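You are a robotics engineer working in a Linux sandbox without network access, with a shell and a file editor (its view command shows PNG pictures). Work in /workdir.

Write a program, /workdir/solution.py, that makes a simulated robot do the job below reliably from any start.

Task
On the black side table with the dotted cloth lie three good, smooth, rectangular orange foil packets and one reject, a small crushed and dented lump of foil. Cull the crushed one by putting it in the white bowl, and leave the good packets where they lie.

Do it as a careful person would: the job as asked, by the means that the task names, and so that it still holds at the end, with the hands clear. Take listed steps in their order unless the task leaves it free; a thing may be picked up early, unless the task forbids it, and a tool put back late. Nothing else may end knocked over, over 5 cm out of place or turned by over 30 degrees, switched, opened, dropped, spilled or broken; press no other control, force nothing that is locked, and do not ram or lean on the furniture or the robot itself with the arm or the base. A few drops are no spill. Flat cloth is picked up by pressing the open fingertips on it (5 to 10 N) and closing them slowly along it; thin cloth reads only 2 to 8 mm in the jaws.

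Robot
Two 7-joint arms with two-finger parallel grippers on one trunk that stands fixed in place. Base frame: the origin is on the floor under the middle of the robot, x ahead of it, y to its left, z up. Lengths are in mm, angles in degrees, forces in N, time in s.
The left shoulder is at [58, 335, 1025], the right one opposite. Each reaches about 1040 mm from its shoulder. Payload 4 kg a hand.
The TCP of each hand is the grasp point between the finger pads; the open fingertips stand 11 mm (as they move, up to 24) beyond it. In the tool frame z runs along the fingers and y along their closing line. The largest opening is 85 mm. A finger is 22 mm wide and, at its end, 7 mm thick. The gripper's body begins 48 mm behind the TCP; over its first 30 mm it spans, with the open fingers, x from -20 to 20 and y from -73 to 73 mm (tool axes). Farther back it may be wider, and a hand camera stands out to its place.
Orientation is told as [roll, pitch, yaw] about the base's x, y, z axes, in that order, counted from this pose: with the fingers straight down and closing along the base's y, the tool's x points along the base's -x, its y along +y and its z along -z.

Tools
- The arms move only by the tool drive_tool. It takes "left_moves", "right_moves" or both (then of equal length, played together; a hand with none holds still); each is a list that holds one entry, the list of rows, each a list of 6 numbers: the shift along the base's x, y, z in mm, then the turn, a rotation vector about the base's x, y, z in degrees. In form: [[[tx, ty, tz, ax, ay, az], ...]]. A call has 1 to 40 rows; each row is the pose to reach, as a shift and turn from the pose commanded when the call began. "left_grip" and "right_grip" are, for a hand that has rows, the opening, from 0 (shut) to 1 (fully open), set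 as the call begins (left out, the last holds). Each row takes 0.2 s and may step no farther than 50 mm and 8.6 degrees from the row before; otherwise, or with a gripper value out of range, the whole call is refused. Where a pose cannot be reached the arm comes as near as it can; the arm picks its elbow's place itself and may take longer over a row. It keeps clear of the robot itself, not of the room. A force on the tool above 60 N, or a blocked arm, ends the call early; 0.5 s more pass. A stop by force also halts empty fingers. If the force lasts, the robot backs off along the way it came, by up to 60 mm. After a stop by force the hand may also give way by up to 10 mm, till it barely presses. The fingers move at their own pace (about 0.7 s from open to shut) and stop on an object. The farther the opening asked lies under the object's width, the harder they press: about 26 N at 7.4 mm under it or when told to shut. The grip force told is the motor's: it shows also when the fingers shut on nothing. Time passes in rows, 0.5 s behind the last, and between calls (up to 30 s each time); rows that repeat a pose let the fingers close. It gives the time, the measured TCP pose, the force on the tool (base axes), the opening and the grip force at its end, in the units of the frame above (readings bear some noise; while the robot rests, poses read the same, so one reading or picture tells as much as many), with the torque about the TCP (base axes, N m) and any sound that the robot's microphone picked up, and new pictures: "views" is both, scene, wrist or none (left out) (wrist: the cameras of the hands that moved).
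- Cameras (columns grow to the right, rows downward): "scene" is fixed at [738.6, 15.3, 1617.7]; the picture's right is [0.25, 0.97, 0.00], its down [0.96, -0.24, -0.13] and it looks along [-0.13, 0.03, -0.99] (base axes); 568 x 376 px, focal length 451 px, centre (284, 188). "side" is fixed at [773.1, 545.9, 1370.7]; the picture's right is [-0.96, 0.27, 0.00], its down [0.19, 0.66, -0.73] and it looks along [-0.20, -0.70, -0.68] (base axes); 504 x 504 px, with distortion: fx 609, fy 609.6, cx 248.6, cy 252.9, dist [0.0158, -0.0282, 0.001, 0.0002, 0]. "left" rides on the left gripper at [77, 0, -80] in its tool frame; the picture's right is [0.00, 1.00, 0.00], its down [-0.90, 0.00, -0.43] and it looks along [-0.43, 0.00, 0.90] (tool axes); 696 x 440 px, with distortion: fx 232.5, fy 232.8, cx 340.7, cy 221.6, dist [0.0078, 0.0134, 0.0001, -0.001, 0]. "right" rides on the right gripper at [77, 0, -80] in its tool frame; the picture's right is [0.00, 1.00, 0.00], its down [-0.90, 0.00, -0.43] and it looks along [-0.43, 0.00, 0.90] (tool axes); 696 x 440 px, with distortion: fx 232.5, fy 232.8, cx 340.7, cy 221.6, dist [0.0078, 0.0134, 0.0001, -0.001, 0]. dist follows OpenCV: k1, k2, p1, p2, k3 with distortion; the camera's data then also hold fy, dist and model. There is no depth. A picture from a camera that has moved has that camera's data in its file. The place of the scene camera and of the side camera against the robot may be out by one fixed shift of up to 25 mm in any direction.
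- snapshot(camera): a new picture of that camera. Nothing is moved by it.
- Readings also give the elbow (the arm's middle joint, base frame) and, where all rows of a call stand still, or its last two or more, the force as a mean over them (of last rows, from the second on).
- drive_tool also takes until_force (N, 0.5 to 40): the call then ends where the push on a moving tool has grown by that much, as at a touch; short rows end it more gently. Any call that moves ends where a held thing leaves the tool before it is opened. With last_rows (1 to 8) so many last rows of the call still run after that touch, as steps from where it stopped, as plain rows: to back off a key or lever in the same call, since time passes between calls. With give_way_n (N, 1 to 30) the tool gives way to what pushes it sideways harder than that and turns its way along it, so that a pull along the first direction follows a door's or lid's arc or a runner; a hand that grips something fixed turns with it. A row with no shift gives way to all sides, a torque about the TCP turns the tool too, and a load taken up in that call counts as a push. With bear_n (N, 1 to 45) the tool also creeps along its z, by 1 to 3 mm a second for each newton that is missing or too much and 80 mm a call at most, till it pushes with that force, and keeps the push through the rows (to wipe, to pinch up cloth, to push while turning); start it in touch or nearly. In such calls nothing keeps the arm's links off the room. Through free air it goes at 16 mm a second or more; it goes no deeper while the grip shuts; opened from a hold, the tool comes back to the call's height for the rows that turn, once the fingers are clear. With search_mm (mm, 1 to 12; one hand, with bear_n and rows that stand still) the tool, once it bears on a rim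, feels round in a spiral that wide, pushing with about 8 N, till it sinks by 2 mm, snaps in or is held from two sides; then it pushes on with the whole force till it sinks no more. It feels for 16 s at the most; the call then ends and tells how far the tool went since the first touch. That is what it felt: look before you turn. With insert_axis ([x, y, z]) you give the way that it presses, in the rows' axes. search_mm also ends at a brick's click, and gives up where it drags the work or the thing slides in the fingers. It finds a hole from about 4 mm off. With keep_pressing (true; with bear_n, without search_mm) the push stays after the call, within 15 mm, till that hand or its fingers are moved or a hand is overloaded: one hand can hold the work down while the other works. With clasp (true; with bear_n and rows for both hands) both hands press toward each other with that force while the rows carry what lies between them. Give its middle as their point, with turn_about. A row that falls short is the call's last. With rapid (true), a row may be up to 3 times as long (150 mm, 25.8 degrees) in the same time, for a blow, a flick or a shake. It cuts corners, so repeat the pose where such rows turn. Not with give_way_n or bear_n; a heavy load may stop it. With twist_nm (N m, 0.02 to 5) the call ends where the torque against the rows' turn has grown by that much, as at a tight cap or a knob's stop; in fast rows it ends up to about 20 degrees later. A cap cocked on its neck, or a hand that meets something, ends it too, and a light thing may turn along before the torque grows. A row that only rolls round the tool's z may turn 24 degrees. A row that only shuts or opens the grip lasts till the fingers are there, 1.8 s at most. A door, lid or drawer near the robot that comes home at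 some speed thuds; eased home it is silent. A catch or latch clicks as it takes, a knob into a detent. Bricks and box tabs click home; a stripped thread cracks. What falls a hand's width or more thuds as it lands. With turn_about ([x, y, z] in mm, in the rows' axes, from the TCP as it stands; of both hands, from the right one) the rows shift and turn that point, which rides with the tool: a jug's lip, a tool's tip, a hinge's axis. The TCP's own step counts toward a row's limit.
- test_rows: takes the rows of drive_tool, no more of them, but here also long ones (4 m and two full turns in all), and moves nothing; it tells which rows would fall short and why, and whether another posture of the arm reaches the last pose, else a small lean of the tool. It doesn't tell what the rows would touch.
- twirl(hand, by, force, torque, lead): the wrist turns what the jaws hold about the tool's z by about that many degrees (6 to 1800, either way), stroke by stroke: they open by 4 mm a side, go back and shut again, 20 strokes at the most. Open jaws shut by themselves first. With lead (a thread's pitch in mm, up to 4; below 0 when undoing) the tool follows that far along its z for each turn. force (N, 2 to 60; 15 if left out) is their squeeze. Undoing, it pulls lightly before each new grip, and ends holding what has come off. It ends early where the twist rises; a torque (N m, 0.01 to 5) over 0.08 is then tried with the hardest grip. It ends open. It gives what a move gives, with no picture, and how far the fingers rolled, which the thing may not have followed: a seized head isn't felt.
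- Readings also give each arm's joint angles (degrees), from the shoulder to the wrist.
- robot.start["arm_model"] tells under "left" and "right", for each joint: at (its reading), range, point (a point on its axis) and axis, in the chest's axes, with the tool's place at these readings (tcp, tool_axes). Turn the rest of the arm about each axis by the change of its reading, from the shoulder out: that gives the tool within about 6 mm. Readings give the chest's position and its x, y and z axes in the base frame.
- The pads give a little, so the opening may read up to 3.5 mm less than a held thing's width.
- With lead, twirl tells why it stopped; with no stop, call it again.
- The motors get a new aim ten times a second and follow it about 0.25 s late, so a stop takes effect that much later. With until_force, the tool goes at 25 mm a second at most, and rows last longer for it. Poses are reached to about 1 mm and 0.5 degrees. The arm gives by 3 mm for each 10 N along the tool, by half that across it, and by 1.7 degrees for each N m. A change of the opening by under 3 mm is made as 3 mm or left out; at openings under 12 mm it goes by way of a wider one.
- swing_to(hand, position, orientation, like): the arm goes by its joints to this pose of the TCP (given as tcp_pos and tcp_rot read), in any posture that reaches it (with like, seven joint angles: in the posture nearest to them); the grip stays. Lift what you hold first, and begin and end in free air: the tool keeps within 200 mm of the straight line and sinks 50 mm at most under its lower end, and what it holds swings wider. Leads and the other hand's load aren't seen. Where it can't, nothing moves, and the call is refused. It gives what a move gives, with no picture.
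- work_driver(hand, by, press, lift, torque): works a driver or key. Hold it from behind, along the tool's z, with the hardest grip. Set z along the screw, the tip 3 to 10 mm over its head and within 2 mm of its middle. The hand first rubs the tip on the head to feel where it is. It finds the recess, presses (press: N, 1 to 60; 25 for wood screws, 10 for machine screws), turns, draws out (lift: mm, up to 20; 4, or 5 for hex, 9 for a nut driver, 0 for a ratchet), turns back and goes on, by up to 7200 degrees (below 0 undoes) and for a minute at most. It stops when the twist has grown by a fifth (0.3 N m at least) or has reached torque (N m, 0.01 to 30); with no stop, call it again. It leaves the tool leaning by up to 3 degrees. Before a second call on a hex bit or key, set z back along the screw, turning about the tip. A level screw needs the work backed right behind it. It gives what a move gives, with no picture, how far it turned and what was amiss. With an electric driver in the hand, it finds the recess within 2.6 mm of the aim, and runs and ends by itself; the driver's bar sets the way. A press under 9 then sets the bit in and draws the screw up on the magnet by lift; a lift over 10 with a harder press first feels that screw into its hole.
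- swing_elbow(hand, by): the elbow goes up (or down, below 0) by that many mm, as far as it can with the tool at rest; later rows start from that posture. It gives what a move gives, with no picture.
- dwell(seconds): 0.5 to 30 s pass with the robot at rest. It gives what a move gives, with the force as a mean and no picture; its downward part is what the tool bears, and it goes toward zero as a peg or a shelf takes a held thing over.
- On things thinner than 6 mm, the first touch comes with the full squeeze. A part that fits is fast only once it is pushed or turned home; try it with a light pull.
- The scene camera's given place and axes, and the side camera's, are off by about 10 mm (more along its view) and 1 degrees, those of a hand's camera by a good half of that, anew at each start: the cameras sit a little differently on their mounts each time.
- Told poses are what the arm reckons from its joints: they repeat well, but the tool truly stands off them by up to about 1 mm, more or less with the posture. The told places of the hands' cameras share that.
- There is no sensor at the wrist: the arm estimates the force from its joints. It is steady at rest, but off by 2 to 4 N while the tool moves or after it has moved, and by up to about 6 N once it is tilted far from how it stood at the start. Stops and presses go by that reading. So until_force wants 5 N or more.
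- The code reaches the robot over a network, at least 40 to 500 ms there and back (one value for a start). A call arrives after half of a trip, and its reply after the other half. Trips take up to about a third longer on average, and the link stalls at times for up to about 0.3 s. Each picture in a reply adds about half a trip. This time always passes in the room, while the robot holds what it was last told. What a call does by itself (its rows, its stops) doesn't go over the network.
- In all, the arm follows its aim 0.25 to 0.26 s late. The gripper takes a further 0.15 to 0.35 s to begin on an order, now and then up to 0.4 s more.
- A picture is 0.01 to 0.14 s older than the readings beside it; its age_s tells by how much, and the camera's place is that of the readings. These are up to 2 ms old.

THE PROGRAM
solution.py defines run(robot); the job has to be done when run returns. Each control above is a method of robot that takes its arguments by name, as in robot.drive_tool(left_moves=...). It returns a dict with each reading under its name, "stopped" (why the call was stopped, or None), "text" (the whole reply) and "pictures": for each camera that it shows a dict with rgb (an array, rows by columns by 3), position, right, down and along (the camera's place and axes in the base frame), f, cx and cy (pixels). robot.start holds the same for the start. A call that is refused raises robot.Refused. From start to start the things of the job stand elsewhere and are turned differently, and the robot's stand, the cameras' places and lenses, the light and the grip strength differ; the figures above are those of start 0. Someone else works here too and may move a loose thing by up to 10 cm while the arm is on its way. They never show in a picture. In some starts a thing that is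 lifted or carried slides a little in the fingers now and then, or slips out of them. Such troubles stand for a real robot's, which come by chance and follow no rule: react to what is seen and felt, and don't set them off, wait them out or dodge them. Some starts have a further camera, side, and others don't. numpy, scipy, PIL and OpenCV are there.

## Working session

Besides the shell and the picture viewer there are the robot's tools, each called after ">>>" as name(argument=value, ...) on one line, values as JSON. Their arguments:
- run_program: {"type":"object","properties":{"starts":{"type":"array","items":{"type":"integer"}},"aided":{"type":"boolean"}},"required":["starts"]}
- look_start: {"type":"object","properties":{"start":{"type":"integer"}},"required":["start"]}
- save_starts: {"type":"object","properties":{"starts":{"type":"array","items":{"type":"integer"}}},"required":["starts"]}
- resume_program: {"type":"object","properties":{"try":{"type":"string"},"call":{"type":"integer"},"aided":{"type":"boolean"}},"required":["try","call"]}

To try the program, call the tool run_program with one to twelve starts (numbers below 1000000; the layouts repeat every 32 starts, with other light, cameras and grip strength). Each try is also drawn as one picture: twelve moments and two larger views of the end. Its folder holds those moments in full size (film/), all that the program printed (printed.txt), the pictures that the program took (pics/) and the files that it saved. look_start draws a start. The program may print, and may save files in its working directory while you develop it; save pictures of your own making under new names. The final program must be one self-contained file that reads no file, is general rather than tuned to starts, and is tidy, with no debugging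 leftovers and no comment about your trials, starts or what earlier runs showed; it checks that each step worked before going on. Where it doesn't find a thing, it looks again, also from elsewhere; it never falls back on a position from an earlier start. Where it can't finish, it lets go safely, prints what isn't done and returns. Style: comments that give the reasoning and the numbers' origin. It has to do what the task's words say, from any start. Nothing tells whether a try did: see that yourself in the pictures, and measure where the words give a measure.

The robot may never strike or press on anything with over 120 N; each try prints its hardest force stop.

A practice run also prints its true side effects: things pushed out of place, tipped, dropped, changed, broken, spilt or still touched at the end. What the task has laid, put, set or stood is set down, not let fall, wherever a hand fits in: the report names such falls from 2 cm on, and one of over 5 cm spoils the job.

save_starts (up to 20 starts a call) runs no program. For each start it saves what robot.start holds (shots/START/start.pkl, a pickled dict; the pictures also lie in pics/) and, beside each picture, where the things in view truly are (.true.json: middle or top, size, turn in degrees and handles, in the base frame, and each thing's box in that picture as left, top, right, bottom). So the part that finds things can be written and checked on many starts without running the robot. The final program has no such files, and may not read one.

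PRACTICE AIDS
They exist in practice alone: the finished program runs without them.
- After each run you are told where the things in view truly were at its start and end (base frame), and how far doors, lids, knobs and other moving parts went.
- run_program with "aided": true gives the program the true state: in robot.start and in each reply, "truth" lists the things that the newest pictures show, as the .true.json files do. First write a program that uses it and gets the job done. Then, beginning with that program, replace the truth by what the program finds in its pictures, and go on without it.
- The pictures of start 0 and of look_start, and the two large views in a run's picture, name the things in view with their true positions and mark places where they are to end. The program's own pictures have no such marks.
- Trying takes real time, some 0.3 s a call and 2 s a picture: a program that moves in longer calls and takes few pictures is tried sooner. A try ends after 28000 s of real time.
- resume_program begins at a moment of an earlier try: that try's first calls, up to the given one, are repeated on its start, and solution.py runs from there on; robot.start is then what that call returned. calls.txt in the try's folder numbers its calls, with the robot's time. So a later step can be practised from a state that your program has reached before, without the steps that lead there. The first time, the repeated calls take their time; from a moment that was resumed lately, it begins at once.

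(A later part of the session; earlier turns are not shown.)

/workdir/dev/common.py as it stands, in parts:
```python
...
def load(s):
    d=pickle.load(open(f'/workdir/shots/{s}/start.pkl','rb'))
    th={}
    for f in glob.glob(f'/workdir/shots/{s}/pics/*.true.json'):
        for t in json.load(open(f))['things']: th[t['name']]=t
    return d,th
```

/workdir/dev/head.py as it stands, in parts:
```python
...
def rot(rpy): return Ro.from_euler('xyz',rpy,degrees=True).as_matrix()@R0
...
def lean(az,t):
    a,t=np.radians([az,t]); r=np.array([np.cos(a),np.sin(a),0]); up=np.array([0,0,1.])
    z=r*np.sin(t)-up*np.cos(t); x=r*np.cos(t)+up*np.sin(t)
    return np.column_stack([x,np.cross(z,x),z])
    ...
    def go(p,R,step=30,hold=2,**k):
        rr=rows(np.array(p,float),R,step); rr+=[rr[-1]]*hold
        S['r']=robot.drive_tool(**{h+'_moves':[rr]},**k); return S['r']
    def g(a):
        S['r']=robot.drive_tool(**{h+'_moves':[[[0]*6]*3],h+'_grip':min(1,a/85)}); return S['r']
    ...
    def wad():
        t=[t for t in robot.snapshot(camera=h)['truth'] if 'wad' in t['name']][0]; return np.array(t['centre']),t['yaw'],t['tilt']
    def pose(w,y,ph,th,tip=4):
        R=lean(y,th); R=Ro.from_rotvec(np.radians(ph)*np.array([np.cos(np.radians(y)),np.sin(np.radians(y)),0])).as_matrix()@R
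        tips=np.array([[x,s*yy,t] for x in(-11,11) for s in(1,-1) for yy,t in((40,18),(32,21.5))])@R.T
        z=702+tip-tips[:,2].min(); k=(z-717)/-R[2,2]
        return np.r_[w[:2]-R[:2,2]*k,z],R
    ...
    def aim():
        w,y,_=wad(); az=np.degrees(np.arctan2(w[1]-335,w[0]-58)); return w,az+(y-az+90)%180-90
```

>>> run_program(starts=[32,36,49,56,57,61,64,68,81,88,89,93], aided=true)

```text
start 32: the program ran to its end; ended at 34 s after 13 calls; force stops 0; side effects: none; picture: runs/026_start32/film.png
truly, at the start (base frame, mm): crumpled foil wad middle [813.0, 161.0, 717.0], turned 173.0 degrees; rag bowl middle [768.0, -61.0, 736.0], turned 125.0 degrees
truly, at the end (base frame, mm): crumpled foil wad middle [813.0, 163.0, 717.0], turned 172.0 degrees; rag bowl middle [768.0, -61.0, 736.0], turned 125.0 degrees; gold foil packet middle [800.0, 369.0, 713.0], turned 0.0 degrees; gold foil packet middle [1000.0, 139.0, 713.0], turned -90.0 degrees; gold foil packet middle [1000.0, 339.0, 713.0], turned -70.0 degrees
ASK 46.5 48.9/5.2 48.9/5.4 48.9/5.0

start 36: the program ran to its end; ended at 39 s after 13 calls; force stops 0; side effects: none; picture: runs/026_start36/film.png
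truly, at the start (base frame, mm): crumpled foil wad middle [854.0, 103.0, 717.0], turned 0.0 degrees; rag bowl middle [865.0, -147.0, 736.0], turned 179.0 degrees
truly, at the end (base frame, mm): crumpled foil wad middle [854.0, 102.0, 717.0], turned 0.0 degrees; rag bowl middle [865.0, -147.0, 736.0], turned 179.0 degrees; gold foil packet middle [884.0, 280.0, 713.0], turned 0.0 degrees; gold foil packet middle [1084.0, 50.0, 713.0], turned -90.0 degrees; gold foil packet middle [1084.0, 250.0, 713.0], turned -70.0 degrees
ASK 45.3 47.5/5.2 47.5/5.2 47.5/5.3

start 49: the program ran to its end; ended at 33 s after 13 calls; force stops 0; side effects: foil wad broken; picture: runs/026_start49/film.png
truly, at the start (base frame, mm): crumpled foil wad middle [843.0, 277.0, 717.0], turned 179.0 degrees; rag bowl middle [740.0, 24.0, 736.0], turned -139.0 degrees
truly, at the end (base frame, mm): crumpled foil wad middle [843.0, 279.0, 717.0], turned -178.0 degrees; rag bowl middle [740.0, 24.0, 736.0], turned -139.0 degrees; gold foil packet middle [809.0, 368.0, 714.0], turned 0.0 degrees; gold foil packet middle [1000.0, 344.0, 713.0], turned -70.0 degrees; gold foil packet middle [1000.0, 144.0, 713.0], turned -90.0 degrees
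ASK 46.1 46.4/0.0! 46.4/0.0 46.4/0.1

start 56: the program ran to its end; ended at 36 s after 13 calls; force stops 0; side effects: foil wad broken; picture: runs/026_start56/film.png
truly, at the start (base frame, mm): crumpled foil wad middle [748.0, 267.0, 717.0], turned 16.0 degrees; rag bowl middle [890.0, -35.0, 736.0], turned -117.0 degrees; gold foil packet middle [800.0, 443.0, 713.0], turned 0.0 degrees
truly, at the end (base frame, mm): crumpled foil wad middle [750.0, 268.0, 717.0], turned 20.0 degrees; rag bowl middle [890.0, -35.0, 736.0], turned -117.0 degrees; gold foil packet middle [800.0, 443.0, 713.0], turned 0.0 degrees; gold foil packet middle [1000.0, 213.0, 713.0], turned -90.0 degrees; gold foil packet middle [1000.0, 413.0, 713.0], turned -70.0 degrees
ASK 45.3 45.6/1.7 45.6/2.6 45.6/1.8

start 57: the program ran to its end; ended at 35 s after 13 calls; force stops 0; side effects: foil wad broken; picture: runs/026_start57/film.png
truly, at the start (base frame, mm): crumpled foil wad middle [704.0, 168.0, 717.0], turned -76.0 degrees; rag bowl middle [697.0, -31.0, 736.0], turned -165.0 degrees; gold foil packet middle [750.0, 382.0, 713.0], turned 0.0 degrees
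truly, at the end (base frame, mm): crumpled foil wad middle [702.0, 166.0, 717.0], turned -74.0 degrees; rag bowl middle [697.0, -31.0, 736.0], turned -165.0 degrees; gold foil packet middle [750.0, 382.0, 713.0], turned 0.0 degrees; gold foil packet middle [950.0, 152.0, 713.0], turned -90.0 degrees; gold foil packet middle [950.0, 352.0, 713.0], turned -70.0 degrees
ASK 44.8 45.1/0.1! 45.1/0.1 45.1/0.0

start 61: the program ran to its end; ended at 33 s after 13 calls; force stops 0; side effects: none; picture: runs/026_start61/film.png
truly, at the start (base frame, mm): crumpled foil wad middle [829.0, 182.0, 717.0], turned 161.0 degrees; rag bowl middle [865.0, -92.0, 736.0], turned 13.0 degrees; gold foil packet middle [808.0, 330.0, 714.0], turned 0.0 degrees
truly, at the end (base frame, mm): crumpled foil wad middle [828.0, 181.0, 717.0], turned 163.0 degrees; rag bowl middle [865.0, -92.0, 736.0], turned 13.0 degrees; gold foil packet middle [808.0, 330.0, 714.0], turned 0.0 degrees; gold foil packet middle [1008.0, 100.0, 713.0], turned -90.0 degrees; gold foil packet middle [1008.0, 300.0, 713.0], turned -70.0 degrees
ASK 47.1 49.7/5.0 49.7/4.9 49.7/5.2

start 64: the program ran to its end; ended at 35 s after 13 calls; force stops 0; side effects: foil wad broken; picture: runs/026_start64/film.png
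truly, at the start (base frame, mm): crumpled foil wad middle [813.0, 161.0, 717.0], turned 173.0 degrees; rag bowl middle [768.0, -61.0, 736.0], turned 125.0 degrees; gold foil packet middle [800.0, 369.0, 713.0], turned 0.0 degrees
truly, at the end (base frame, mm): crumpled foil wad middle [812.0, 163.0, 717.0], turned 175.0 degrees; rag bowl middle [768.0, -61.0, 736.0], turned 125.0 degrees; gold foil packet middle [800.0, 369.0, 713.0], turned 0.0 degrees; gold foil packet middle [1000.0, 139.0, 713.0], turned -90.0 degrees; gold foil packet middle [1000.0, 339.0, 713.0], turned -70.0 degrees
ASK 45.3 47.7/5.4 47.7/5.4 47.7/5.0

start 68: the program ran to its end; ended at 34 s after 13 calls; force stops 0; side effects: none; picture: runs/026_start68/film.png
truly, at the start (base frame, mm): crumpled foil wad middle [854.0, 103.0, 717.0], turned 0.0 degrees; rag bowl middle [865.0, -147.0, 736.0], turned 179.0 degrees
truly, at the end (base frame, mm): crumpled foil wad middle [855.0, 105.0, 717.0], turned -1.0 degrees; rag bowl middle [865.0, -147.0, 736.0], turned 179.0 degrees; gold foil packet middle [884.0, 280.0, 713.0], turned 0.0 degrees; gold foil packet middle [1084.0, 50.0, 713.0], turned -90.0 degrees; gold foil packet middle [1084.0, 250.0, 713.0], turned -70.0 degrees
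ASK 46.4 48.3/4.9 48.3/4.3 48.3/4.8

start 81: the program ran to its end; ended at 38 s after 13 calls; force stops 0; side effects: foil wad broken; picture: runs/026_start81/film.png
truly, at the start (base frame, mm): crumpled foil wad middle [843.0, 277.0, 717.0], turned 179.0 degrees; rag bowl middle [740.0, 24.0, 736.0], turned -139.0 degrees
truly, at the end (base frame, mm): crumpled foil wad middle [844.0, 278.0, 717.0], turned 178.0 degrees; rag bowl middle [740.0, 24.0, 736.0], turned -139.0 degrees; gold foil packet middle [809.0, 368.0, 714.0], turned 0.0 degrees; gold foil packet middle [1000.0, 344.0, 713.0], turned -70.0 degrees; gold foil packet middle [1000.0, 144.0, 713.0], turned -90.0 degrees
ASK 44.7 47.2/4.9 47.2/4.6 47.2/5.1

start 88: the program ran to its end; ended at 40 s after 13 calls; force stops 0; side effects: foil wad broken; picture: runs/026_start88/film.png
truly, at the start (base frame, mm): crumpled foil wad middle [748.0, 267.0, 717.0], turned 16.0 degrees; rag bowl middle [890.0, -35.0, 736.0], turned -117.0 degrees
truly, at the end (base frame, mm): crumpled foil wad middle [749.0, 265.0, 717.0], turned 19.0 degrees; rag bowl middle [890.0, -35.0, 736.0], turned -117.0 degrees; gold foil packet middle [800.0, 443.0, 713.0], turned 0.0 degrees; gold foil packet middle [1000.0, 213.0, 713.0], turned -90.0 degrees; gold foil packet middle [1000.0, 413.0, 713.0], turned -70.0 degrees
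ASK 45.7 55.1/1.6! 45.9/0.0 45.9/0.0

start 89: the program ran to its end; ended at 36 s after 13 calls; force stops 0; side effects: foil wad broken; picture: runs/026_start89/film.png
truly, at the start (base frame, mm): crumpled foil wad middle [704.0, 168.0, 717.0], turned -76.0 degrees; rag bowl middle [697.0, -31.0, 736.0], turned -165.0 degrees
truly, at the end (base frame, mm): crumpled foil wad middle [704.0, 168.0, 717.0], turned -77.0 degrees; rag bowl middle [697.0, -31.0, 736.0], turned -165.0 degrees; gold foil packet middle [750.0, 382.0, 713.0], turned 0.0 degrees; gold foil packet middle [950.0, 152.0, 713.0], turned -90.0 degrees; gold foil packet middle [950.0, 352.0, 713.0], turned -70.0 degrees
ASK 45.7 45.5/0.1! 45.5/0.0 45.5/0.1

start 93: the program ran to its end; ended at 34 s after 13 calls; force stops 0; side effects: none; picture: runs/026_start93/film.png
truly, at the start (base frame, mm): crumpled foil wad middle [829.0, 182.0, 717.0], turned 161.0 degrees; rag bowl middle [865.0, -92.0, 736.0], turned 13.0 degrees
truly, at the end (base frame, mm): crumpled foil wad middle [828.0, 179.0, 717.0], turned 164.0 degrees; rag bowl middle [865.0, -92.0, 736.0], turned 13.0 degrees; gold foil packet middle [808.0, 330.0, 714.0], turned 0.0 degrees; gold foil packet middle [1008.0, 100.0, 713.0], turned -90.0 degrees; gold foil packet middle [1008.0, 300.0, 713.0], turned -70.0 degrees
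ASK 45.8 48.1/5.4 48.1/5.6 48.1/5.7
```

```bash
cd /workdir; cp dev/head.py solution.py; cat >> solution.py <<'EOF'
    rng=np.random.default_rng(int(robot.start['left_tcp_pos'][0]*10+robot.start['pictures']['scene']['rgb'].sum()))
    w,y=aim(); p,R=pose(w,y,0,28); go(p-R[:,2]*70,R); w,y=aim();  p,R=pose(w,y,0,28); go(p-R[:,2]*70,R,left_grip=66/85); go(p,R,step=12)
    log=[]; W=51.5; nk=0; dy=0
    def ps(th,tip,roll,yaw):
        R=lean(yaw,th); R=Ro.from_rotvec(np.radians(roll)*np.array([np.cos(np.radians(yaw)),np.sin(np.radians(yaw)),0])).as_matrix()@R
        t=11+np.sqrt(57.5**2-(37+(W-85.4)/2)**2)-44
        tips=np.array([[x,s*yy,t] for x in(-11,11) for s in(1,-1) for yy in(W/2,W/2+12)])@R.T
        z=702+tip-tips[:,2].min(); k=(z-717)/-R[2,2]
        return np.r_[w[:2]-R[:2,2]*k+rng.uniform(-1,1,2),z],R
    for i in range(120):
        if i%12==11: w,y=aim(); dy=0
        th=rng.choice([0,14,28,45]); tip=rng.choice([4,11,18]); roll=rng.choice([0,0,5]); mis=rng.choice([0,3])
        dy+=mis*(-1 if dy>0 else 1)
        p,R=ps(th,tip,roll,y+dy)
        go(np.array(S['r']['left_tcp_pos']),rot(S['r']['left_tcp_rot']),hold=2,left_grip=(W+9)/85)
        r0=go(p,R,hold=2)
        d=rng.uniform(1.6,3.0); a=W-d
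        r=S['r']=robot.drive_tool(left_moves=[[[0]*6]*8],left_grip=a/85)
        F=r['left_finger_force']; o=r['left_opening']; kick=bool(r['stopped']) or F>9
        log.append((i,nk,W,a,o,F,kick,th,tip,roll,mis))
        if kick:
            r=robot.dwell(seconds=1); nk+=1
            if r['left_finger_force']>.4: W=r['left_opening']+.28*r['left_finger_force']
            else: W=a+.5
        elif F<.35: W=min(W,a+.5)
        else: W=.5*W+.5*(o+.28*min(F,3))
        if W<26: break
    pickle.dump(log,open('log.pkl','wb'))
    print(i,nk,W)
    g(64); go(p-R[:,2]*70,R)
EOF
```

```text
(no output)
```

>>> run_program(starts=[24,56,88,25,57,89], aided=true)

```text
start 24: the program ran to its end; ended at 256 s after 132 calls; force stops 0; side effects: foil wad broken; picture: runs/027_start24/film.png
truly, at the start (base frame, mm): crumpled foil wad middle [748.0, 267.0, 717.0], turned 16.0 degrees; rag bowl middle [890.0, -35.0, 736.0], turned -117.0 degrees
truly, at the end (base frame, mm): crumpled foil wad middle [760.0, 268.0, 717.0], turned 14.0 degrees; rag bowl middle [890.0, -35.0, 736.0], turned -117.0 degrees; gold foil packet middle [800.0, 443.0, 713.0], turned 0.0 degrees; gold foil packet middle [1000.0, 213.0, 713.0], turned -90.0 degrees; gold foil packet middle [1000.0, 413.0, 713.0], turned -70.0 degrees
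37 6 25.33405955712356

start 56: the program ran to its end; ended at 226 s after 109 calls; force stops 0; side effects: foil wad broken; picture: runs/027_start56/film.png
truly, at the start (base frame, mm): crumpled foil wad middle [748.0, 267.0, 717.0], turned 16.0 degrees; rag bowl middle [890.0, -35.0, 736.0], turned -117.0 degrees; gold foil packet middle [800.0, 443.0, 713.0], turned 0.0 degrees
truly, at the end (base frame, mm): crumpled foil wad middle [755.0, 269.0, 717.0], turned 23.0 degrees; rag bowl middle [890.0, -35.0, 736.0], turned -117.0 degrees; gold foil packet middle [800.0, 443.0, 713.0], turned 0.0 degrees; gold foil packet middle [1000.0, 213.0, 713.0], turned -90.0 degrees; gold foil packet middle [1000.0, 413.0, 713.0], turned -70.0 degrees
31 2 25.350186100274286

start 88: the program ran to its end; ended at 382 s after 164 calls; force stops 0; side effects: foil wad broken; picture: runs/027_start88/film.png
truly, at the start (base frame, mm): crumpled foil wad middle [748.0, 267.0, 717.0], turned 16.0 degrees; rag bowl middle [890.0, -35.0, 736.0], turned -117.0 degrees
truly, at the end (base frame, mm): crumpled foil wad middle [761.0, 266.0, 717.0], turned 16.0 degrees; rag bowl middle [890.0, -35.0, 736.0], turned -117.0 degrees; gold foil packet middle [800.0, 443.0, 713.0], turned 0.0 degrees; gold foil packet middle [1000.0, 213.0, 713.0], turned -90.0 degrees; gold foil packet middle [1000.0, 413.0, 713.0], turned -70.0 degrees
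48 4 25.76211809105432

start 25: the program ran to its end; ended at 314 s after 154 calls; force stops 0; side effects: foil wad broken; picture: runs/027_start25/film.png
truly, at the start (base frame, mm): crumpled foil wad middle [704.0, 168.0, 717.0], turned -76.0 degrees; rag bowl middle [697.0, -31.0, 736.0], turned -165.0 degrees; gold foil packet middle [750.0, 382.0, 713.0], turned 0.0 degrees
truly, at the end (base frame, mm): crumpled foil wad middle [703.0, 162.0, 717.0], turned -77.0 degrees; rag bowl middle [697.0, -31.0, 736.0], turned -165.0 degrees; gold foil packet middle [750.0, 382.0, 713.0], turned 0.0 degrees; gold foil packet middle [950.0, 152.0, 713.0], turned -90.0 degrees; gold foil packet middle [950.0, 352.0, 713.0], turned -70.0 degrees
45 4 25.76713668918893

start 57: the program ran to its end; ended at 306 s after 150 calls; force stops 0; side effects: foil wad broken; picture: runs/027_start57/film.png
truly, at the start (base frame, mm): crumpled foil wad middle [704.0, 168.0, 717.0], turned -76.0 degrees; rag bowl middle [697.0, -31.0, 736.0], turned -165.0 degrees; gold foil packet middle [750.0, 382.0, 713.0], turned 0.0 degrees
truly, at the end (base frame, mm): crumpled foil wad middle [706.0, 157.0, 717.0], turned -74.0 degrees; rag bowl middle [697.0, -31.0, 736.0], turned -165.0 degrees; gold foil packet middle [750.0, 382.0, 713.0], turned 0.0 degrees; gold foil packet middle [950.0, 152.0, 713.0], turned -90.0 degrees; gold foil packet middle [950.0, 352.0, 713.0], turned -70.0 degrees
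43 6 24.06879848207558

start 89: the program ran to its end; ended at 284 s after 140 calls; force stops 0; side effects: foil wad broken; picture: runs/027_start89/film.png
truly, at the start (base frame, mm): crumpled foil wad middle [704.0, 168.0, 717.0], turned -76.0 degrees; rag bowl middle [697.0, -31.0, 736.0], turned -165.0 degrees
truly, at the end (base frame, mm): crumpled foil wad middle [703.0, 158.0, 717.0], turned -74.0 degrees; rag bowl middle [697.0, -31.0, 736.0], turned -165.0 degrees; gold foil packet middle [750.0, 382.0, 713.0], turned 0.0 degrees; gold foil packet middle [950.0, 152.0, 713.0], turned -90.0 degrees; gold foil packet middle [950.0, 352.0, 713.0], turned -70.0 degrees
39 8 25.40724739156791
```

```bash
cd /workdir; python3 - <<'EOF'
import pickle,glob,numpy as np
A=[]
for f in sorted(glob.glob('runs/027_*/log.pkl')):
    L=pickle.load(open(f,'rb')); A+=L
A=np.array(A,float)
ok=(A[:,6]==1)|(A[:,5]>.8); B=A[ok]; print(len(A),len(B))
for c,n in((7,'pitch'),(8,'tip'),(9,'roll'),(10,'mis')):
    print(n,[(v,int(B[B[:,c]==v,6].sum()),int((B[:,c]==v).sum())) for v in np.unique(B[:,c]).tolist()])
for th in(0,14,28,45):
    print(th,[(t,int(B[m,6].sum()),int(m.sum())) for t in(4,11,18) for m in [(B[:,7]==th)&(B[:,8]==t)]])
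print([(r,mi,int(B[m,6].sum()),int(m.sum())) for r in(0,5) for mi in(0,3) for m in [(B[:,9]==r)&(B[:,10]==mi)]])
print([(w,int(B[m,6].sum()),int(m.sum())) for w in range(25,55,5) for m in [(B[:,2]>=w)&(B[:,2]<w+5)]])
EOF
```

```text
249 163
pitch [(0.0, 9, 48), (14.0, 7, 43), (28.0, 5, 38), (45.0, 9, 34)]
tip [(4.0, 12, 70), (11.0, 16, 74), (18.0, 2, 19)]
roll [(0.0, 24, 116), (5.0, 6, 47)]
mis [(0.0, 13, 91), (3.0, 17, 72)]
0 [(4, 5, 23), (11, 3, 17), (18, 1, 8)]
14 [(4, 2, 19), (11, 5, 19), (18, 0, 5)]
28 [(4, 2, 16), (11, 2, 16), (18, 1, 6)]
45 [(4, 3, 12), (11, 6, 22), (18, 0, 0)]
[(0, 0, 11, 61), (0, 3, 13, 55), (5, 0, 2, 30), (5, 3, 4, 17)]
[(25, 6, 36), (30, 11, 58), (35, 2, 26), (40, 4, 25), (45, 3, 9), (50, 4, 9)]
```

```bash
cd /workdir; cp dev/head.py solution.py; cat >> solution.py <<'EOF'
    rng=np.random.default_rng(3)
    w=np.array([750,382,713.]); y=0
    p,R=pose(w,y,0,15,tip=6); go(p-R[:,2]*70,R); go(p,R,step=12)
    W=None
    for a in np.arange(77,66,-.6):
        g(83); r=S['r']=robot.drive_tool(left_moves=[[[0]*6]*5],left_grip=a/85)
        if r['left_finger_force']>.35 or r['stopped']: print('touch',a,f(r)); W=r['left_opening']+.1; break
    out=[]
    for i in range(22):
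        p,R=pose(w+np.r_[rng.uniform(-1,1,2),0],y+rng.uniform(-1.5,1.5),0,15,tip=6)
        g(W+6); go(p,R,hold=0)
        d=rng.uniform(1.5,3.); a=W-d
        r=S['r']=robot.drive_tool(left_moves=[[[0]*6]*8],left_grip=a/85)
        out.append(f"{a:.1f}:{f(r)}")
        if r['left_finger_force']<.35: W=a+.5
    print(' '.join(out))
    g(85); go(p-R[:,2]*70,R)
EOF
```

```text
(no output)
```

>>> run_program(starts=[57], aided=true)

```text
start 57: the program ran to its end; ended at 159 s after 86 calls; force stops 0; side effects: stock packet broken; picture: runs/028_start57/film.png
truly, at the start (base frame, mm): crumpled foil wad middle [704.0, 168.0, 717.0], turned -76.0 degrees; rag bowl middle [697.0, -31.0, 736.0], turned -165.0 degrees; gold foil packet middle [750.0, 382.0, 713.0], turned 0.0 degrees
truly, at the end (base frame, mm): crumpled foil wad middle [704.0, 168.0, 717.0], turned -76.0 degrees; rag bowl middle [697.0, -31.0, 736.0], turned -165.0 degrees; gold foil packet middle [753.0, 382.0, 713.0], turned 0.0 degrees; gold foil packet middle [950.0, 352.0, 713.0], turned -70.0 degrees; gold foil packet middle [950.0, 152.0, 713.0], turned -90.0 degrees
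touch 73.40000000000003 73.5/0.7
71.2:72.5/3.6 71.9:72.5/0.1! 70.1:70.3/0.0 67.7:68.5/6.0 68.6:68.9/6.0 68.6:69.3/2.7 67.9:69.3/3.4 68.9:69.5/2.1 68.1:69.3/3.2 68.8:69.5/1.8 67.9:68.5/5.6 68.9:68.5/5.8 68.9:69.5/0.7 68.7:69.3/2.2 68.8:69.5/1.1 68.2:69.5/3.2! 68.8:69.9/0.9 67.6:68.9/3.1 68.5:69.5/2.6 67.8:67.6/0.2! 65.5:66.4/1.4 66.0:66.8/1.5
```

```bash
cd /workdir; python3 - <<'EOF'
import pickle,glob,numpy as np
A=[];first=[]
for f in sorted(glob.glob('runs/02[57]_*/log.pkl')):
    L=pickle.load(open(f,'rb'))
    L=[(x[2],x[4],x[5],x[6],x[7]) if '025_' in f else (x[2],x[3],x[4],x[5],x[6]) for x in L]
    first.append((round(L[0][0]-L[0][1],1),L[0][3],L[0][4]))
    for a,b in zip(L,L[1:]):
        if a[3]>1 and not a[4]:
            W=a[2]+.28*min(a[3],3.5); A.append((W-b[1],b[2]-b[1],b[3],b[4],'025_' in f))
A=np.array(A,float); print(first)
for s in(1,0):
  for lo in np.arange(.5,4.5,.33):
    m=(A[:,0]>=lo)&(A[:,0]<lo+.33)&(A[:,4]==s); n=m&(A[:,3]==0)
    if m.sum(): print(s,round(lo,2),int(A[m,3].sum()),m.sum(),'gap',np.round(np.median(A[n,1]),1),'F',np.round(np.median(A[n,2]),1), 'outl',int((A[n,2]>2.8*A[n,1]+2).sum()))
EOF
```

```text
[(2.0, 3.3, False), (3.0, 4.6, False), (2.6, 3.2, False), (2.5, 3.4, False), (2.5, 4.0, False), (2.4, 2.6, False), (2.9, 0.9, False), (1.6, 0.1, True), (1.8, 0.0, False), (2.1, 3.0, False), (2.6, 3.6, False), (2.6, 0.0, True)]
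1 0.5 0 3 gap 0.4 F 0.3 outl 0
1 0.83 0 9 gap 0.8 F 0.5 outl 0
1 1.16 2 21 gap 0.7 F 1.8 outl 0
1 1.49 4 10 gap 1.1 F 2.0 outl 0
1 1.82 8 21 gap 1.3 F 2.9 outl 1
1 2.15 4 24 gap 1.4 F 3.4 outl 0
1 2.48 3 22 gap 1.8 F 4.0 outl 0
1 2.81 2 17 gap 2.1 F 4.7 outl 0
1 3.14 1 16 gap 2.2 F 5.7 outl 1
1 3.47 0 13 gap 2.5 F 5.7 outl 1
1 3.8 0 7 gap 2.4 F 6.5 outl 0
0 0.5 0 1 gap 0.6 F 0.7 outl 0
0 1.16 1 2 gap -0.2 F 0.0 outl 0
0 1.49 3 12 gap 0.2 F 1.2 outl 0
0 1.82 5 19 gap 0.8 F 1.7 outl 0
0 2.15 3 26 gap 1.2 F 3.1 outl 0
0 2.48 3 26 gap 1.8 F 3.6 outl 0
0 2.81 0 18 gap 1.8 F 4.4 outl 0
0 3.14 1 16 gap 0.5 F 0.2 outl 1
0 3.47 0 6 gap 1.1 F 2.4 outl 0
0 3.8 0 2 gap 1.7 F 4.6 outl 0
```

```bash
cd /workdir; cp dev/head.py solution.py; cat >> solution.py <<'EOF'
    rng=np.random.default_rng(int(robot.start['left_tcp_pos'][0]*10+robot.start['pictures']['scene']['rgb'].sum()))
    w,y=aim(); p,R=pose(w,y,0,28); go(p-R[:,2]*70,R); w,y=aim();  p,R=pose(w,y,0,28); go(p-R[:,2]*70,R,left_grip=66/85)
    out=[]
    for a in (47.9,47.0,46.2):
        p,R=pose(w+np.r_[rng.uniform(-3,3,2),0],y+rng.uniform(-4,4),0,28); go(p,R,step=12)
        g(57); r0=g(a+5.1)
        r=S['r']=robot.drive_tool(left_moves=[[[0]*6]*8],left_grip=a/85)
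        out.append(f(r0)+' '+f(r)); g(66)
    print(' | '.join(out))
    go(p-R[:,2]*70,R)
EOF
```

```text
(no output)
```

>>> run_program(starts=[24,25,49,56,57,88,89,120,121,36,64,93], aided=true)

```text
start 24: the program ran to its end; ended at 43 s after 22 calls; force stops 0; side effects: foil wad broken; picture: runs/029_start24/film.png
truly, at the start (base frame, mm): crumpled foil wad middle [748.0, 267.0, 717.0], turned 16.0 degrees; rag bowl middle [890.0, -35.0, 736.0], turned -117.0 degrees
truly, at the end (base frame, mm): crumpled foil wad middle [748.0, 268.0, 717.0], turned 17.0 degrees; rag bowl middle [890.0, -35.0, 736.0], turned -117.0 degrees; gold foil packet middle [800.0, 443.0, 713.0], turned 0.0 degrees; gold foil packet middle [1000.0, 213.0, 713.0], turned -90.0 degrees; gold foil packet middle [1000.0, 413.0, 713.0], turned -70.0 degrees
53.0/0.2 48.3/0.0! | 52.4/0.1 47.6/0.1 | 51.7/0.2 46.2/0.0

start 25: the program ran to its end; ended at 46 s after 22 calls; force stops 0; side effects: none; picture: runs/029_start25/film.png
truly, at the start (base frame, mm): crumpled foil wad middle [704.0, 168.0, 717.0], turned -76.0 degrees; rag bowl middle [697.0, -31.0, 736.0], turned -165.0 degrees; gold foil packet middle [750.0, 382.0, 713.0], turned 0.0 degrees
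truly, at the end (base frame, mm): crumpled foil wad middle [703.0, 167.0, 717.0], turned -79.0 degrees; rag bowl middle [697.0, -31.0, 736.0], turned -165.0 degrees; gold foil packet middle [750.0, 382.0, 713.0], turned 0.0 degrees; gold foil packet middle [950.0, 152.0, 713.0], turned -90.0 degrees; gold foil packet middle [950.0, 352.0, 713.0], turned -70.0 degrees
53.2/0.1 49.1/1.6! | 52.9/0.1 48.9/3.0 | 51.3/0.0 48.1/4.7

start 49: the program ran to its end; ended at 42 s after 22 calls; force stops 0; side effects: none; picture: runs/029_start49/film.png
truly, at the start (base frame, mm): crumpled foil wad middle [843.0, 277.0, 717.0], turned 179.0 degrees; rag bowl middle [740.0, 24.0, 736.0], turned -139.0 degrees
truly, at the end (base frame, mm): crumpled foil wad middle [843.0, 276.0, 717.0], turned 180.0 degrees; rag bowl middle [740.0, 24.0, 736.0], turned -139.0 degrees; gold foil packet middle [809.0, 368.0, 714.0], turned 0.0 degrees; gold foil packet middle [1000.0, 344.0, 713.0], turned -70.0 degrees; gold foil packet middle [1000.0, 144.0, 713.0], turned -90.0 degrees
53.1/0.1 48.6/4.0 | 52.5/0.0 48.0/3.8 | 51.5/0.1 48.0/3.3

start 56: the program ran to its end; ended at 44 s after 22 calls; force stops 0; side effects: foil wad broken; picture: runs/029_start56/film.png
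truly, at the start (base frame, mm): crumpled foil wad middle [748.0, 267.0, 717.0], turned 16.0 degrees; rag bowl middle [890.0, -35.0, 736.0], turned -117.0 degrees; gold foil packet middle [800.0, 443.0, 713.0], turned 0.0 degrees
truly, at the end (base frame, mm): crumpled foil wad middle [750.0, 267.0, 717.0], turned 19.0 degrees; rag bowl middle [890.0, -35.0, 736.0], turned -117.0 degrees; gold foil packet middle [800.0, 443.0, 713.0], turned 0.0 degrees; gold foil packet middle [1000.0, 213.0, 713.0], turned -90.0 degrees; gold foil packet middle [1000.0, 413.0, 713.0], turned -70.0 degrees
53.2/0.1 50.0/0.3! | 52.4/0.1 47.2/0.1 | 51.2/0.0 46.8/0.7

start 57: the program ran to its end; ended at 44 s after 22 calls; force stops 0; side effects: foil wad broken; picture: runs/029_start57/film.png
truly, at the start (base frame, mm): crumpled foil wad middle [704.0, 168.0, 717.0], turned -76.0 degrees; rag bowl middle [697.0, -31.0, 736.0], turned -165.0 degrees; gold foil packet middle [750.0, 382.0, 713.0], turned 0.0 degrees
truly, at the end (base frame, mm): crumpled foil wad middle [704.0, 167.0, 717.0], turned -73.0 degrees; rag bowl middle [697.0, -31.0, 736.0], turned -165.0 degrees; gold foil packet middle [750.0, 382.0, 713.0], turned 0.0 degrees; gold foil packet middle [950.0, 152.0, 713.0], turned -90.0 degrees; gold foil packet middle [950.0, 352.0, 713.0], turned -70.0 degrees
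53.1/0.0 48.1/0.7! | 52.1/0.0 48.1/1.7 | 51.7/0.1 47.7/2.5

start 88: the program ran to its end; ended at 52 s after 22 calls; force stops 0; side effects: foil wad broken; picture: runs/029_start88/film.png
truly, at the start (base frame, mm): crumpled foil wad middle [748.0, 267.0, 717.0], turned 16.0 degrees; rag bowl middle [890.0, -35.0, 736.0], turned -117.0 degrees
truly, at the end (base frame, mm): crumpled foil wad middle [749.0, 267.0, 717.0], turned 18.0 degrees; rag bowl middle [890.0, -35.0, 736.0], turned -117.0 degrees; gold foil packet middle [800.0, 443.0, 713.0], turned 0.0 degrees; gold foil packet middle [1000.0, 213.0, 713.0], turned -90.0 degrees; gold foil packet middle [1000.0, 413.0, 713.0], turned -70.0 degrees
53.1/0.1 48.5/0.0! | 52.5/0.1 47.5/0.0 | 51.5/0.1 46.9/0.1

start 89: the program ran to its end; ended at 46 s after 22 calls; force stops 0; side effects: foil wad broken; picture: runs/029_start89/film.png
truly, at the start (base frame, mm): crumpled foil wad middle [704.0, 168.0, 717.0], turned -76.0 degrees; rag bowl middle [697.0, -31.0, 736.0], turned -165.0 degrees
truly, at the end (base frame, mm): crumpled foil wad middle [703.0, 168.0, 717.0], turned -77.0 degrees; rag bowl middle [697.0, -31.0, 736.0], turned -165.0 degrees; gold foil packet middle [750.0, 382.0, 713.0], turned 0.0 degrees; gold foil packet middle [950.0, 152.0, 713.0], turned -90.0 degrees; gold foil packet middle [950.0, 352.0, 713.0], turned -70.0 degrees
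53.3/0.0 47.5/0.1! | 52.7/0.0 47.5/0.1 | 51.7/0.0 46.8/0.1

start 120: the program ran to its end; ended at 48 s after 22 calls; force stops 0; side effects: none; picture: runs/029_start120/film.png
truly, at the start (base frame, mm): crumpled foil wad middle [748.0, 267.0, 717.0], turned 16.0 degrees; rag bowl middle [890.0, -35.0, 736.0], turned -117.0 degrees
truly, at the end (base frame, mm): crumpled foil wad middle [748.0, 266.0, 717.0], turned 18.0 degrees; rag bowl middle [890.0, -35.0, 736.0], turned -117.0 degrees; gold foil packet middle [800.0, 443.0, 713.0], turned 0.0 degrees; gold foil packet middle [1000.0, 213.0, 713.0], turned -90.0 degrees; gold foil packet middle [1000.0, 413.0, 713.0], turned -70.0 degrees
53.1/0.1 50.9/3.9 | 51.8/0.0 48.6/3.2 | 51.2/0.0 48.6/4.3

start 121: the program ran to its end; ended at 46 s after 22 calls; force stops 0; side effects: none; picture: runs/029_start121/film.png
truly, at the start (base frame, mm): crumpled foil wad middle [704.0, 168.0, 717.0], turned -76.0 degrees; rag bowl middle [697.0, -31.0, 736.0], turned -165.0 degrees; gold foil packet middle [750.0, 382.0, 713.0], turned 0.0 degrees
truly, at the end (base frame, mm): crumpled foil wad middle [703.0, 167.0, 717.0], turned -77.0 degrees; rag bowl middle [697.0, -31.0, 736.0], turned -165.0 degrees; gold foil packet middle [750.0, 382.0, 713.0], turned 0.0 degrees; gold foil packet middle [950.0, 152.0, 713.0], turned -90.0 degrees; gold foil packet middle [950.0, 352.0, 713.0], turned -70.0 degrees
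53.1/0.0 50.6/4.2 | 52.8/0.0 48.6/4.6 | 51.2/0.0 48.3/4.8

start 36: the program ran to its end; ended at 52 s after 22 calls; force stops 0; side effects: none; picture: runs/029_start36/film.png
truly, at the start (base frame, mm): crumpled foil wad middle [854.0, 103.0, 717.0], turned 0.0 degrees; rag bowl middle [865.0, -147.0, 736.0], turned 179.0 degrees
truly, at the end (base frame, mm): crumpled foil wad middle [854.0, 101.0, 717.0], turned 0.0 degrees; rag bowl middle [865.0, -147.0, 736.0], turned 179.0 degrees; gold foil packet middle [884.0, 280.0, 713.0], turned 0.0 degrees; gold foil packet middle [1084.0, 50.0, 713.0], turned -90.0 degrees; gold foil packet middle [1084.0, 250.0, 713.0], turned -70.0 degrees
53.2/0.0 50.5/4.7 | 52.1/0.0 48.6/5.1 | 51.7/0.2 49.0/4.7

start 64: the program ran to its end; ended at 45 s after 22 calls; force stops 0; side effects: none; picture: runs/029_start64/film.png
truly, at the start (base frame, mm): crumpled foil wad middle [813.0, 161.0, 717.0], turned 173.0 degrees; rag bowl middle [768.0, -61.0, 736.0], turned 125.0 degrees; gold foil packet middle [800.0, 369.0, 713.0], turned 0.0 degrees
truly, at the end (base frame, mm): crumpled foil wad middle [814.0, 162.0, 717.0], turned 173.0 degrees; rag bowl middle [768.0, -61.0, 736.0], turned 125.0 degrees; gold foil packet middle [800.0, 369.0, 713.0], turned 0.0 degrees; gold foil packet middle [1000.0, 139.0, 713.0], turned -90.0 degrees; gold foil packet middle [1000.0, 339.0, 713.0], turned -70.0 degrees
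53.1/0.1 50.0/4.4 | 52.7/0.1 49.6/4.5 | 52.1/0.0 48.1/4.5

start 93: the program ran to its end; ended at 42 s after 22 calls; force stops 0; side effects: none; picture: runs/029_start93/film.png
truly, at the start (base frame, mm): crumpled foil wad middle [829.0, 182.0, 717.0], turned 161.0 degrees; rag bowl middle [865.0, -92.0, 736.0], turned 13.0 degrees
truly, at the end (base frame, mm): crumpled foil wad middle [830.0, 179.0, 717.0], turned 161.0 degrees; rag bowl middle [865.0, -92.0, 736.0], turned 13.0 degrees; gold foil packet middle [808.0, 330.0, 714.0], turned 0.0 degrees; gold foil packet middle [1008.0, 100.0, 713.0], turned -90.0 degrees; gold foil packet middle [1008.0, 300.0, 713.0], turned -70.0 degrees
53.3/0.0 49.9/5.5 | 52.5/0.0 49.1/5.1 | 51.5/0.0 48.9/4.6
```

```bash
cd /workdir; cp dev/head.py solution.py; cat >> solution.py <<'EOF'
    rng=np.random.default_rng(3)
    w=np.array([750,382,713.]); y=0
    p,R=pose(w,y,0,15,tip=6); go(p-R[:,2]*70,R); go(p,R,step=12)
    def cl(a):
        t0=S['r']['clock']; r=S['r']=robot.drive_tool(left_moves=[[[0]*6]*8],left_grip=a/85); return r,r['clock']-t0
    r,_=cl(60); r=robot.dwell(seconds=3); print(f(r))
    g(78); W=None
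    for a in np.arange(r['left_opening']+8,50,-.6):
        g(a+6); r,_=cl(a)
        if r['left_finger_force']>.35 or r['stopped']: print('touch',a,f(r)); W=r['left_opening']+.1; break
    log=[]
    for i in range(110):
        pre=W+rng.choice([3,9]); r0=g(pre)
        a=W-rng.uniform(.3,4); r,t=cl(a)
        log.append((i,W,pre,r0['left_opening'],a,r['left_opening'],r['left_finger_force'],bool(r['stopped']),t))
    pickle.dump(log,open('log.pkl','wb'))
    g(85); go(p-R[:,2]*70,R)
EOF
```

```text
(no output)
```

>>> run_program(starts=[57,25], aided=true)

```text
start 57: the program ran to its end; ended at 551 s after 253 calls; force stops 0; side effects: stock packet broken; picture: runs/030_start57/film.png
truly, at the start (base frame, mm): crumpled foil wad middle [704.0, 168.0, 717.0], turned -76.0 degrees; rag bowl middle [697.0, -31.0, 736.0], turned -165.0 degrees; gold foil packet middle [750.0, 382.0, 713.0], turned 0.0 degrees
truly, at the end (base frame, mm): crumpled foil wad middle [704.0, 168.0, 717.0], turned -76.0 degrees; rag bowl middle [697.0, -31.0, 736.0], turned -165.0 degrees; gold foil packet middle [753.0, 383.0, 713.0], turned 0.0 degrees; gold foil packet middle [950.0, 352.0, 713.0], turned -70.0 degrees; gold foil packet middle [950.0, 152.0, 713.0], turned -90.0 degrees
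64.0/17.7
touch 65.40000000000006 65.9/1.2

start 25: the program ran to its end; ended at 544 s after 251 calls; force stops 0; side effects: none; picture: runs/030_start25/film.png
truly, at the start (base frame, mm): crumpled foil wad middle [704.0, 168.0, 717.0], turned -76.0 degrees; rag bowl middle [697.0, -31.0, 736.0], turned -165.0 degrees; gold foil packet middle [750.0, 382.0, 713.0], turned 0.0 degrees
truly, at the end (base frame, mm): crumpled foil wad middle [704.0, 168.0, 717.0], turned -76.0 degrees; rag bowl middle [697.0, -31.0, 736.0], turned -165.0 degrees; gold foil packet middle [757.0, 381.0, 713.0], turned 0.0 degrees; gold foil packet middle [950.0, 352.0, 713.0], turned -70.0 degrees; gold foil packet middle [950.0, 152.0, 713.0], turned -90.0 degrees
71.3/20.9
touch 73.30000000000005 73.7/1.0
```

```bash
cd /workdir; python3 - <<'EOF'
import pickle,glob,numpy as np
for f in sorted(glob.glob('runs/030_*/log.pkl')):
    L=pickle.load(open(f,'rb')); print(f,L[0][1])
    L.sort(key=lambda x:-x[4])
    for p in (3,9):
        print(p,' '.join(f"{W-a:.1f}:{o}/{F}{'!' if s else ''}" for i,W,pre,o0,a,o,F,s,t in L if abs(pre-W-p)<.1))
EOF
```

```text
runs/030_start25/log.pkl 73.8
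3 0.4:74.0/0.0 0.5:74.0/0.2 0.6:74.0/0.6 0.6:73.7/0.6 0.7:74.0/0.2 0.8:73.7/1.2 0.9:74.0/0.5 1.0:73.7/1.2 1.0:73.2/1.2 1.0:73.2/1.0 1.1:74.0/1.1 1.3:76.4/1.1! 1.4:73.2/0.9 1.4:72.9/0.8! 1.5:73.2/1.7 1.6:76.4/0.0! 1.6:73.2/1.5 1.6:73.2/2.0 1.7:75.9/1.0! 1.7:73.2/1.7 1.8:73.7/1.7! 2.1:72.9/2.8 2.2:72.9/4.4 2.2:81.5/0.1! 2.3:72.9/2.6 2.3:72.9/2.5 2.4:72.4/3.7 2.5:72.9/2.6 2.5:72.9/3.0 2.6:72.9/3.1 2.7:72.4/4.3 2.7:72.9/3.7 2.8:72.4/3.9 2.9:72.9/2.9 3.0:72.4/4.6 3.0:72.4/5.0 3.0:72.9/3.3 3.0:72.9/3.3 3.1:72.4/5.3 3.1:72.4/5.7 3.3:72.4/4.1 3.3:72.4/4.7 3.3:72.4/5.8 3.4:72.4/5.7 3.4:72.1/5.9 3.6:72.4/5.5 3.7:72.4/5.5 3.7:72.4/5.5 3.8:72.4/5.4
9 0.3:73.7/0.9 0.4:74.0/0.0 0.5:73.7/0.4 0.5:73.7/1.4 0.6:74.0/1.2 0.6:74.0/0.8 0.6:73.7/0.1 0.7:73.7/0.9 0.8:73.7/1.1 0.8:73.7/0.9 0.8:73.7/0.1 0.9:73.7/1.2 1.0:73.7/0.8 1.1:73.7/1.4 1.1:73.7/0.6 1.1:73.2/1.7 1.1:73.2/2.4 1.2:73.7/0.9 1.2:73.2/1.6 1.2:73.7/1.0 1.3:73.2/2.1 1.4:73.2/1.4 1.4:76.4/0.0! 1.5:73.7/1.2! 1.5:76.4/0.1! 1.6:73.2/1.1 1.7:73.2/1.9 1.8:73.2/2.7! 1.8:73.2/1.6! 1.9:79.7/2.3! 1.9:72.9/2.8 1.9:73.2/2.2 2.0:72.9/2.9 2.1:81.3/1.3! 2.1:81.3/0.0! 2.1:81.5/1.9! 2.2:72.9/2.5 2.3:72.9/2.6 2.4:72.4/3.6 2.5:72.4/3.8 2.5:72.9/2.6 2.5:72.9/3.3 2.6:72.9/2.9 2.6:72.9/3.1 2.7:72.9/3.0 2.8:72.4/4.7 2.9:72.4/4.3 2.9:72.9/2.9 2.9:72.9/3.8 2.9:72.9/2.8 3.0:72.4/4.4 3.1:72.4/4.9 3.1:72.4/4.7 3.1:72.4/4.6 3.2:72.4/5.8 3.4:72.4/3.9 3.5:72.4/5.5 3.6:72.4/4.2 3.8:72.1/6.6 3.9:72.4/6.1 3.9:72.4/5.3
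runs/030_start57/log.pkl 66.0
3 0.4:65.9/0.9 0.5:65.5/0.1 0.6:65.5/0.0 0.6:65.5/0.0 0.7:65.5/0.2 0.8:65.1/0.0 0.9:65.1/0.1 1.0:65.5/0.0 1.0:65.1/0.1 1.0:64.9/0.0 1.1:65.5/0.1 1.3:65.5/0.0 1.4:64.9/0.0 1.4:65.1/2.6 1.5:64.5/0.1 1.6:64.5/0.0 1.6:64.5/0.0 1.6:64.5/0.0 1.7:64.9/0.1 1.7:65.1/3.0 1.8:64.5/0.0 2.1:64.5/0.8 2.2:64.5/0.1 2.2:64.9/5.7 2.3:64.5/0.8 2.3:63.6/0.1 2.4:63.6/0.1 2.5:64.9/5.9 2.5:65.1/4.6 2.6:64.5/0.8 2.7:64.0/1.0 2.7:64.9/6.5 2.8:63.6/1.4 2.9:64.0/0.9 3.0:64.0/0.8 3.0:64.9/6.4 3.0:64.9/6.1 3.0:63.6/2.0 3.1:62.8/5.8 3.1:63.6/0.0 3.3:64.9/6.9 3.3:63.6/2.0 3.3:62.4/0.1 3.4:62.4/0.0 3.4:63.2/2.9 3.6:62.4/0.0 3.7:61.9/0.0! 3.7:63.2/2.7 3.8:62.4/0.1
9 0.3:66.4/0.3 0.4:65.5/0.1 0.5:65.9/0.0 0.5:65.5/0.0 0.6:65.5/0.1 0.6:65.9/1.1 0.6:65.9/1.2 0.7:65.1/0.1 0.8:65.5/0.1 0.8:65.5/0.0 0.8:65.5/0.1 0.9:65.9/0.5 1.0:65.5/0.1 1.1:65.5/0.1 1.1:65.1/0.0 1.1:68.9/0.0! 1.1:65.5/0.1 1.2:65.5/2.7 1.2:65.5/0.0 1.2:65.5/0.1 1.3:64.9/0.1 1.4:65.5/3.1 1.4:65.5/2.8 1.5:65.1/3.7 1.5:64.5/0.1 1.6:64.5/0.1 1.7:64.9/0.0 1.8:64.5/0.1 1.8:64.5/0.9 1.9:64.5/0.3 1.9:64.9/5.7 1.9:64.5/0.0 2.0:65.1/4.0 2.1:64.5/0.5 2.1:64.5/1.1 2.1:64.0/1.1 2.2:64.0/0.9 2.3:64.5/0.0 2.4:64.0/0.8 2.5:63.6/0.1 2.5:64.5/0.9 2.5:64.5/0.8 2.6:63.6/0.0 2.6:64.5/0.6 2.7:64.9/5.6 2.8:63.6/0.1 2.9:64.0/0.6 2.9:63.6/0.3 2.9:64.9/5.3 2.9:63.6/1.6 3.0:64.0/0.9 3.1:63.2/0.1 3.1:63.6/0.1 3.1:62.8/5.7 3.2:62.8/7.1 3.4:63.6/2.2 3.5:63.2/2.5 3.6:63.2/2.6 3.8:62.4/0.1 3.9:63.2/2.8 3.9:63.2/3.2
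```

```bash
cd /workdir; cp dev/head.py solution.py; cat >> solution.py <<'EOF'
    rng=np.random.default_rng(int(robot.start['left_tcp_pos'][0]*10+robot.start['pictures']['scene']['rgb'].sum()))
    w,y=aim(); p,R=pose(w,y,0,28); go(p-R[:,2]*70,R); w,y=aim();  p,R=pose(w,y,0,28); go(p-R[:,2]*70,R,left_grip=66/85)
    out=[]; yy=y+rng.uniform(-4,4)
    p,R=pose(w+np.r_[rng.uniform(-3,3,2),0],yy,0,28); go(p,R,step=12)
    g(57); g(53)
    for a in np.arange(52,50.1,-.25):
        g(a+3.6); r=S['r']=robot.drive_tool(left_moves=[[[0]*6]*6],left_grip=a/85); r2=robot.dwell(seconds=1)
        out.append(f"{a:.2f}:{f(r)}({r2['left_finger_force']})")
        if r2['left_finger_force']>=.65: break
    print(' '.join(out))
    def rel():
        w,y,t=wad(); Rt=rot(S['r']['left_tcp_rot']); return np.round(Rt.T@(w-S['r']['left_tcp_pos'])).astype(int).tolist(),y,t,f(S['r'])
    a0=rel(); go(p+[0,0,90],R,step=15); a1=rel()
    R2=lean(-20,50); go(p+[30,-120,130],R2,step=25); S['r']=robot.dwell(seconds=15); go(p+[-30,60,130],R2,step=25); go(p+[0,0,90],R,step=25); a2=rel()
    print(a0,a1,a2)
    go(p+[0,0,2],R,step=15); g(66); go(p-R[:,2]*70,R)
EOF
```

```text
(no output)
```

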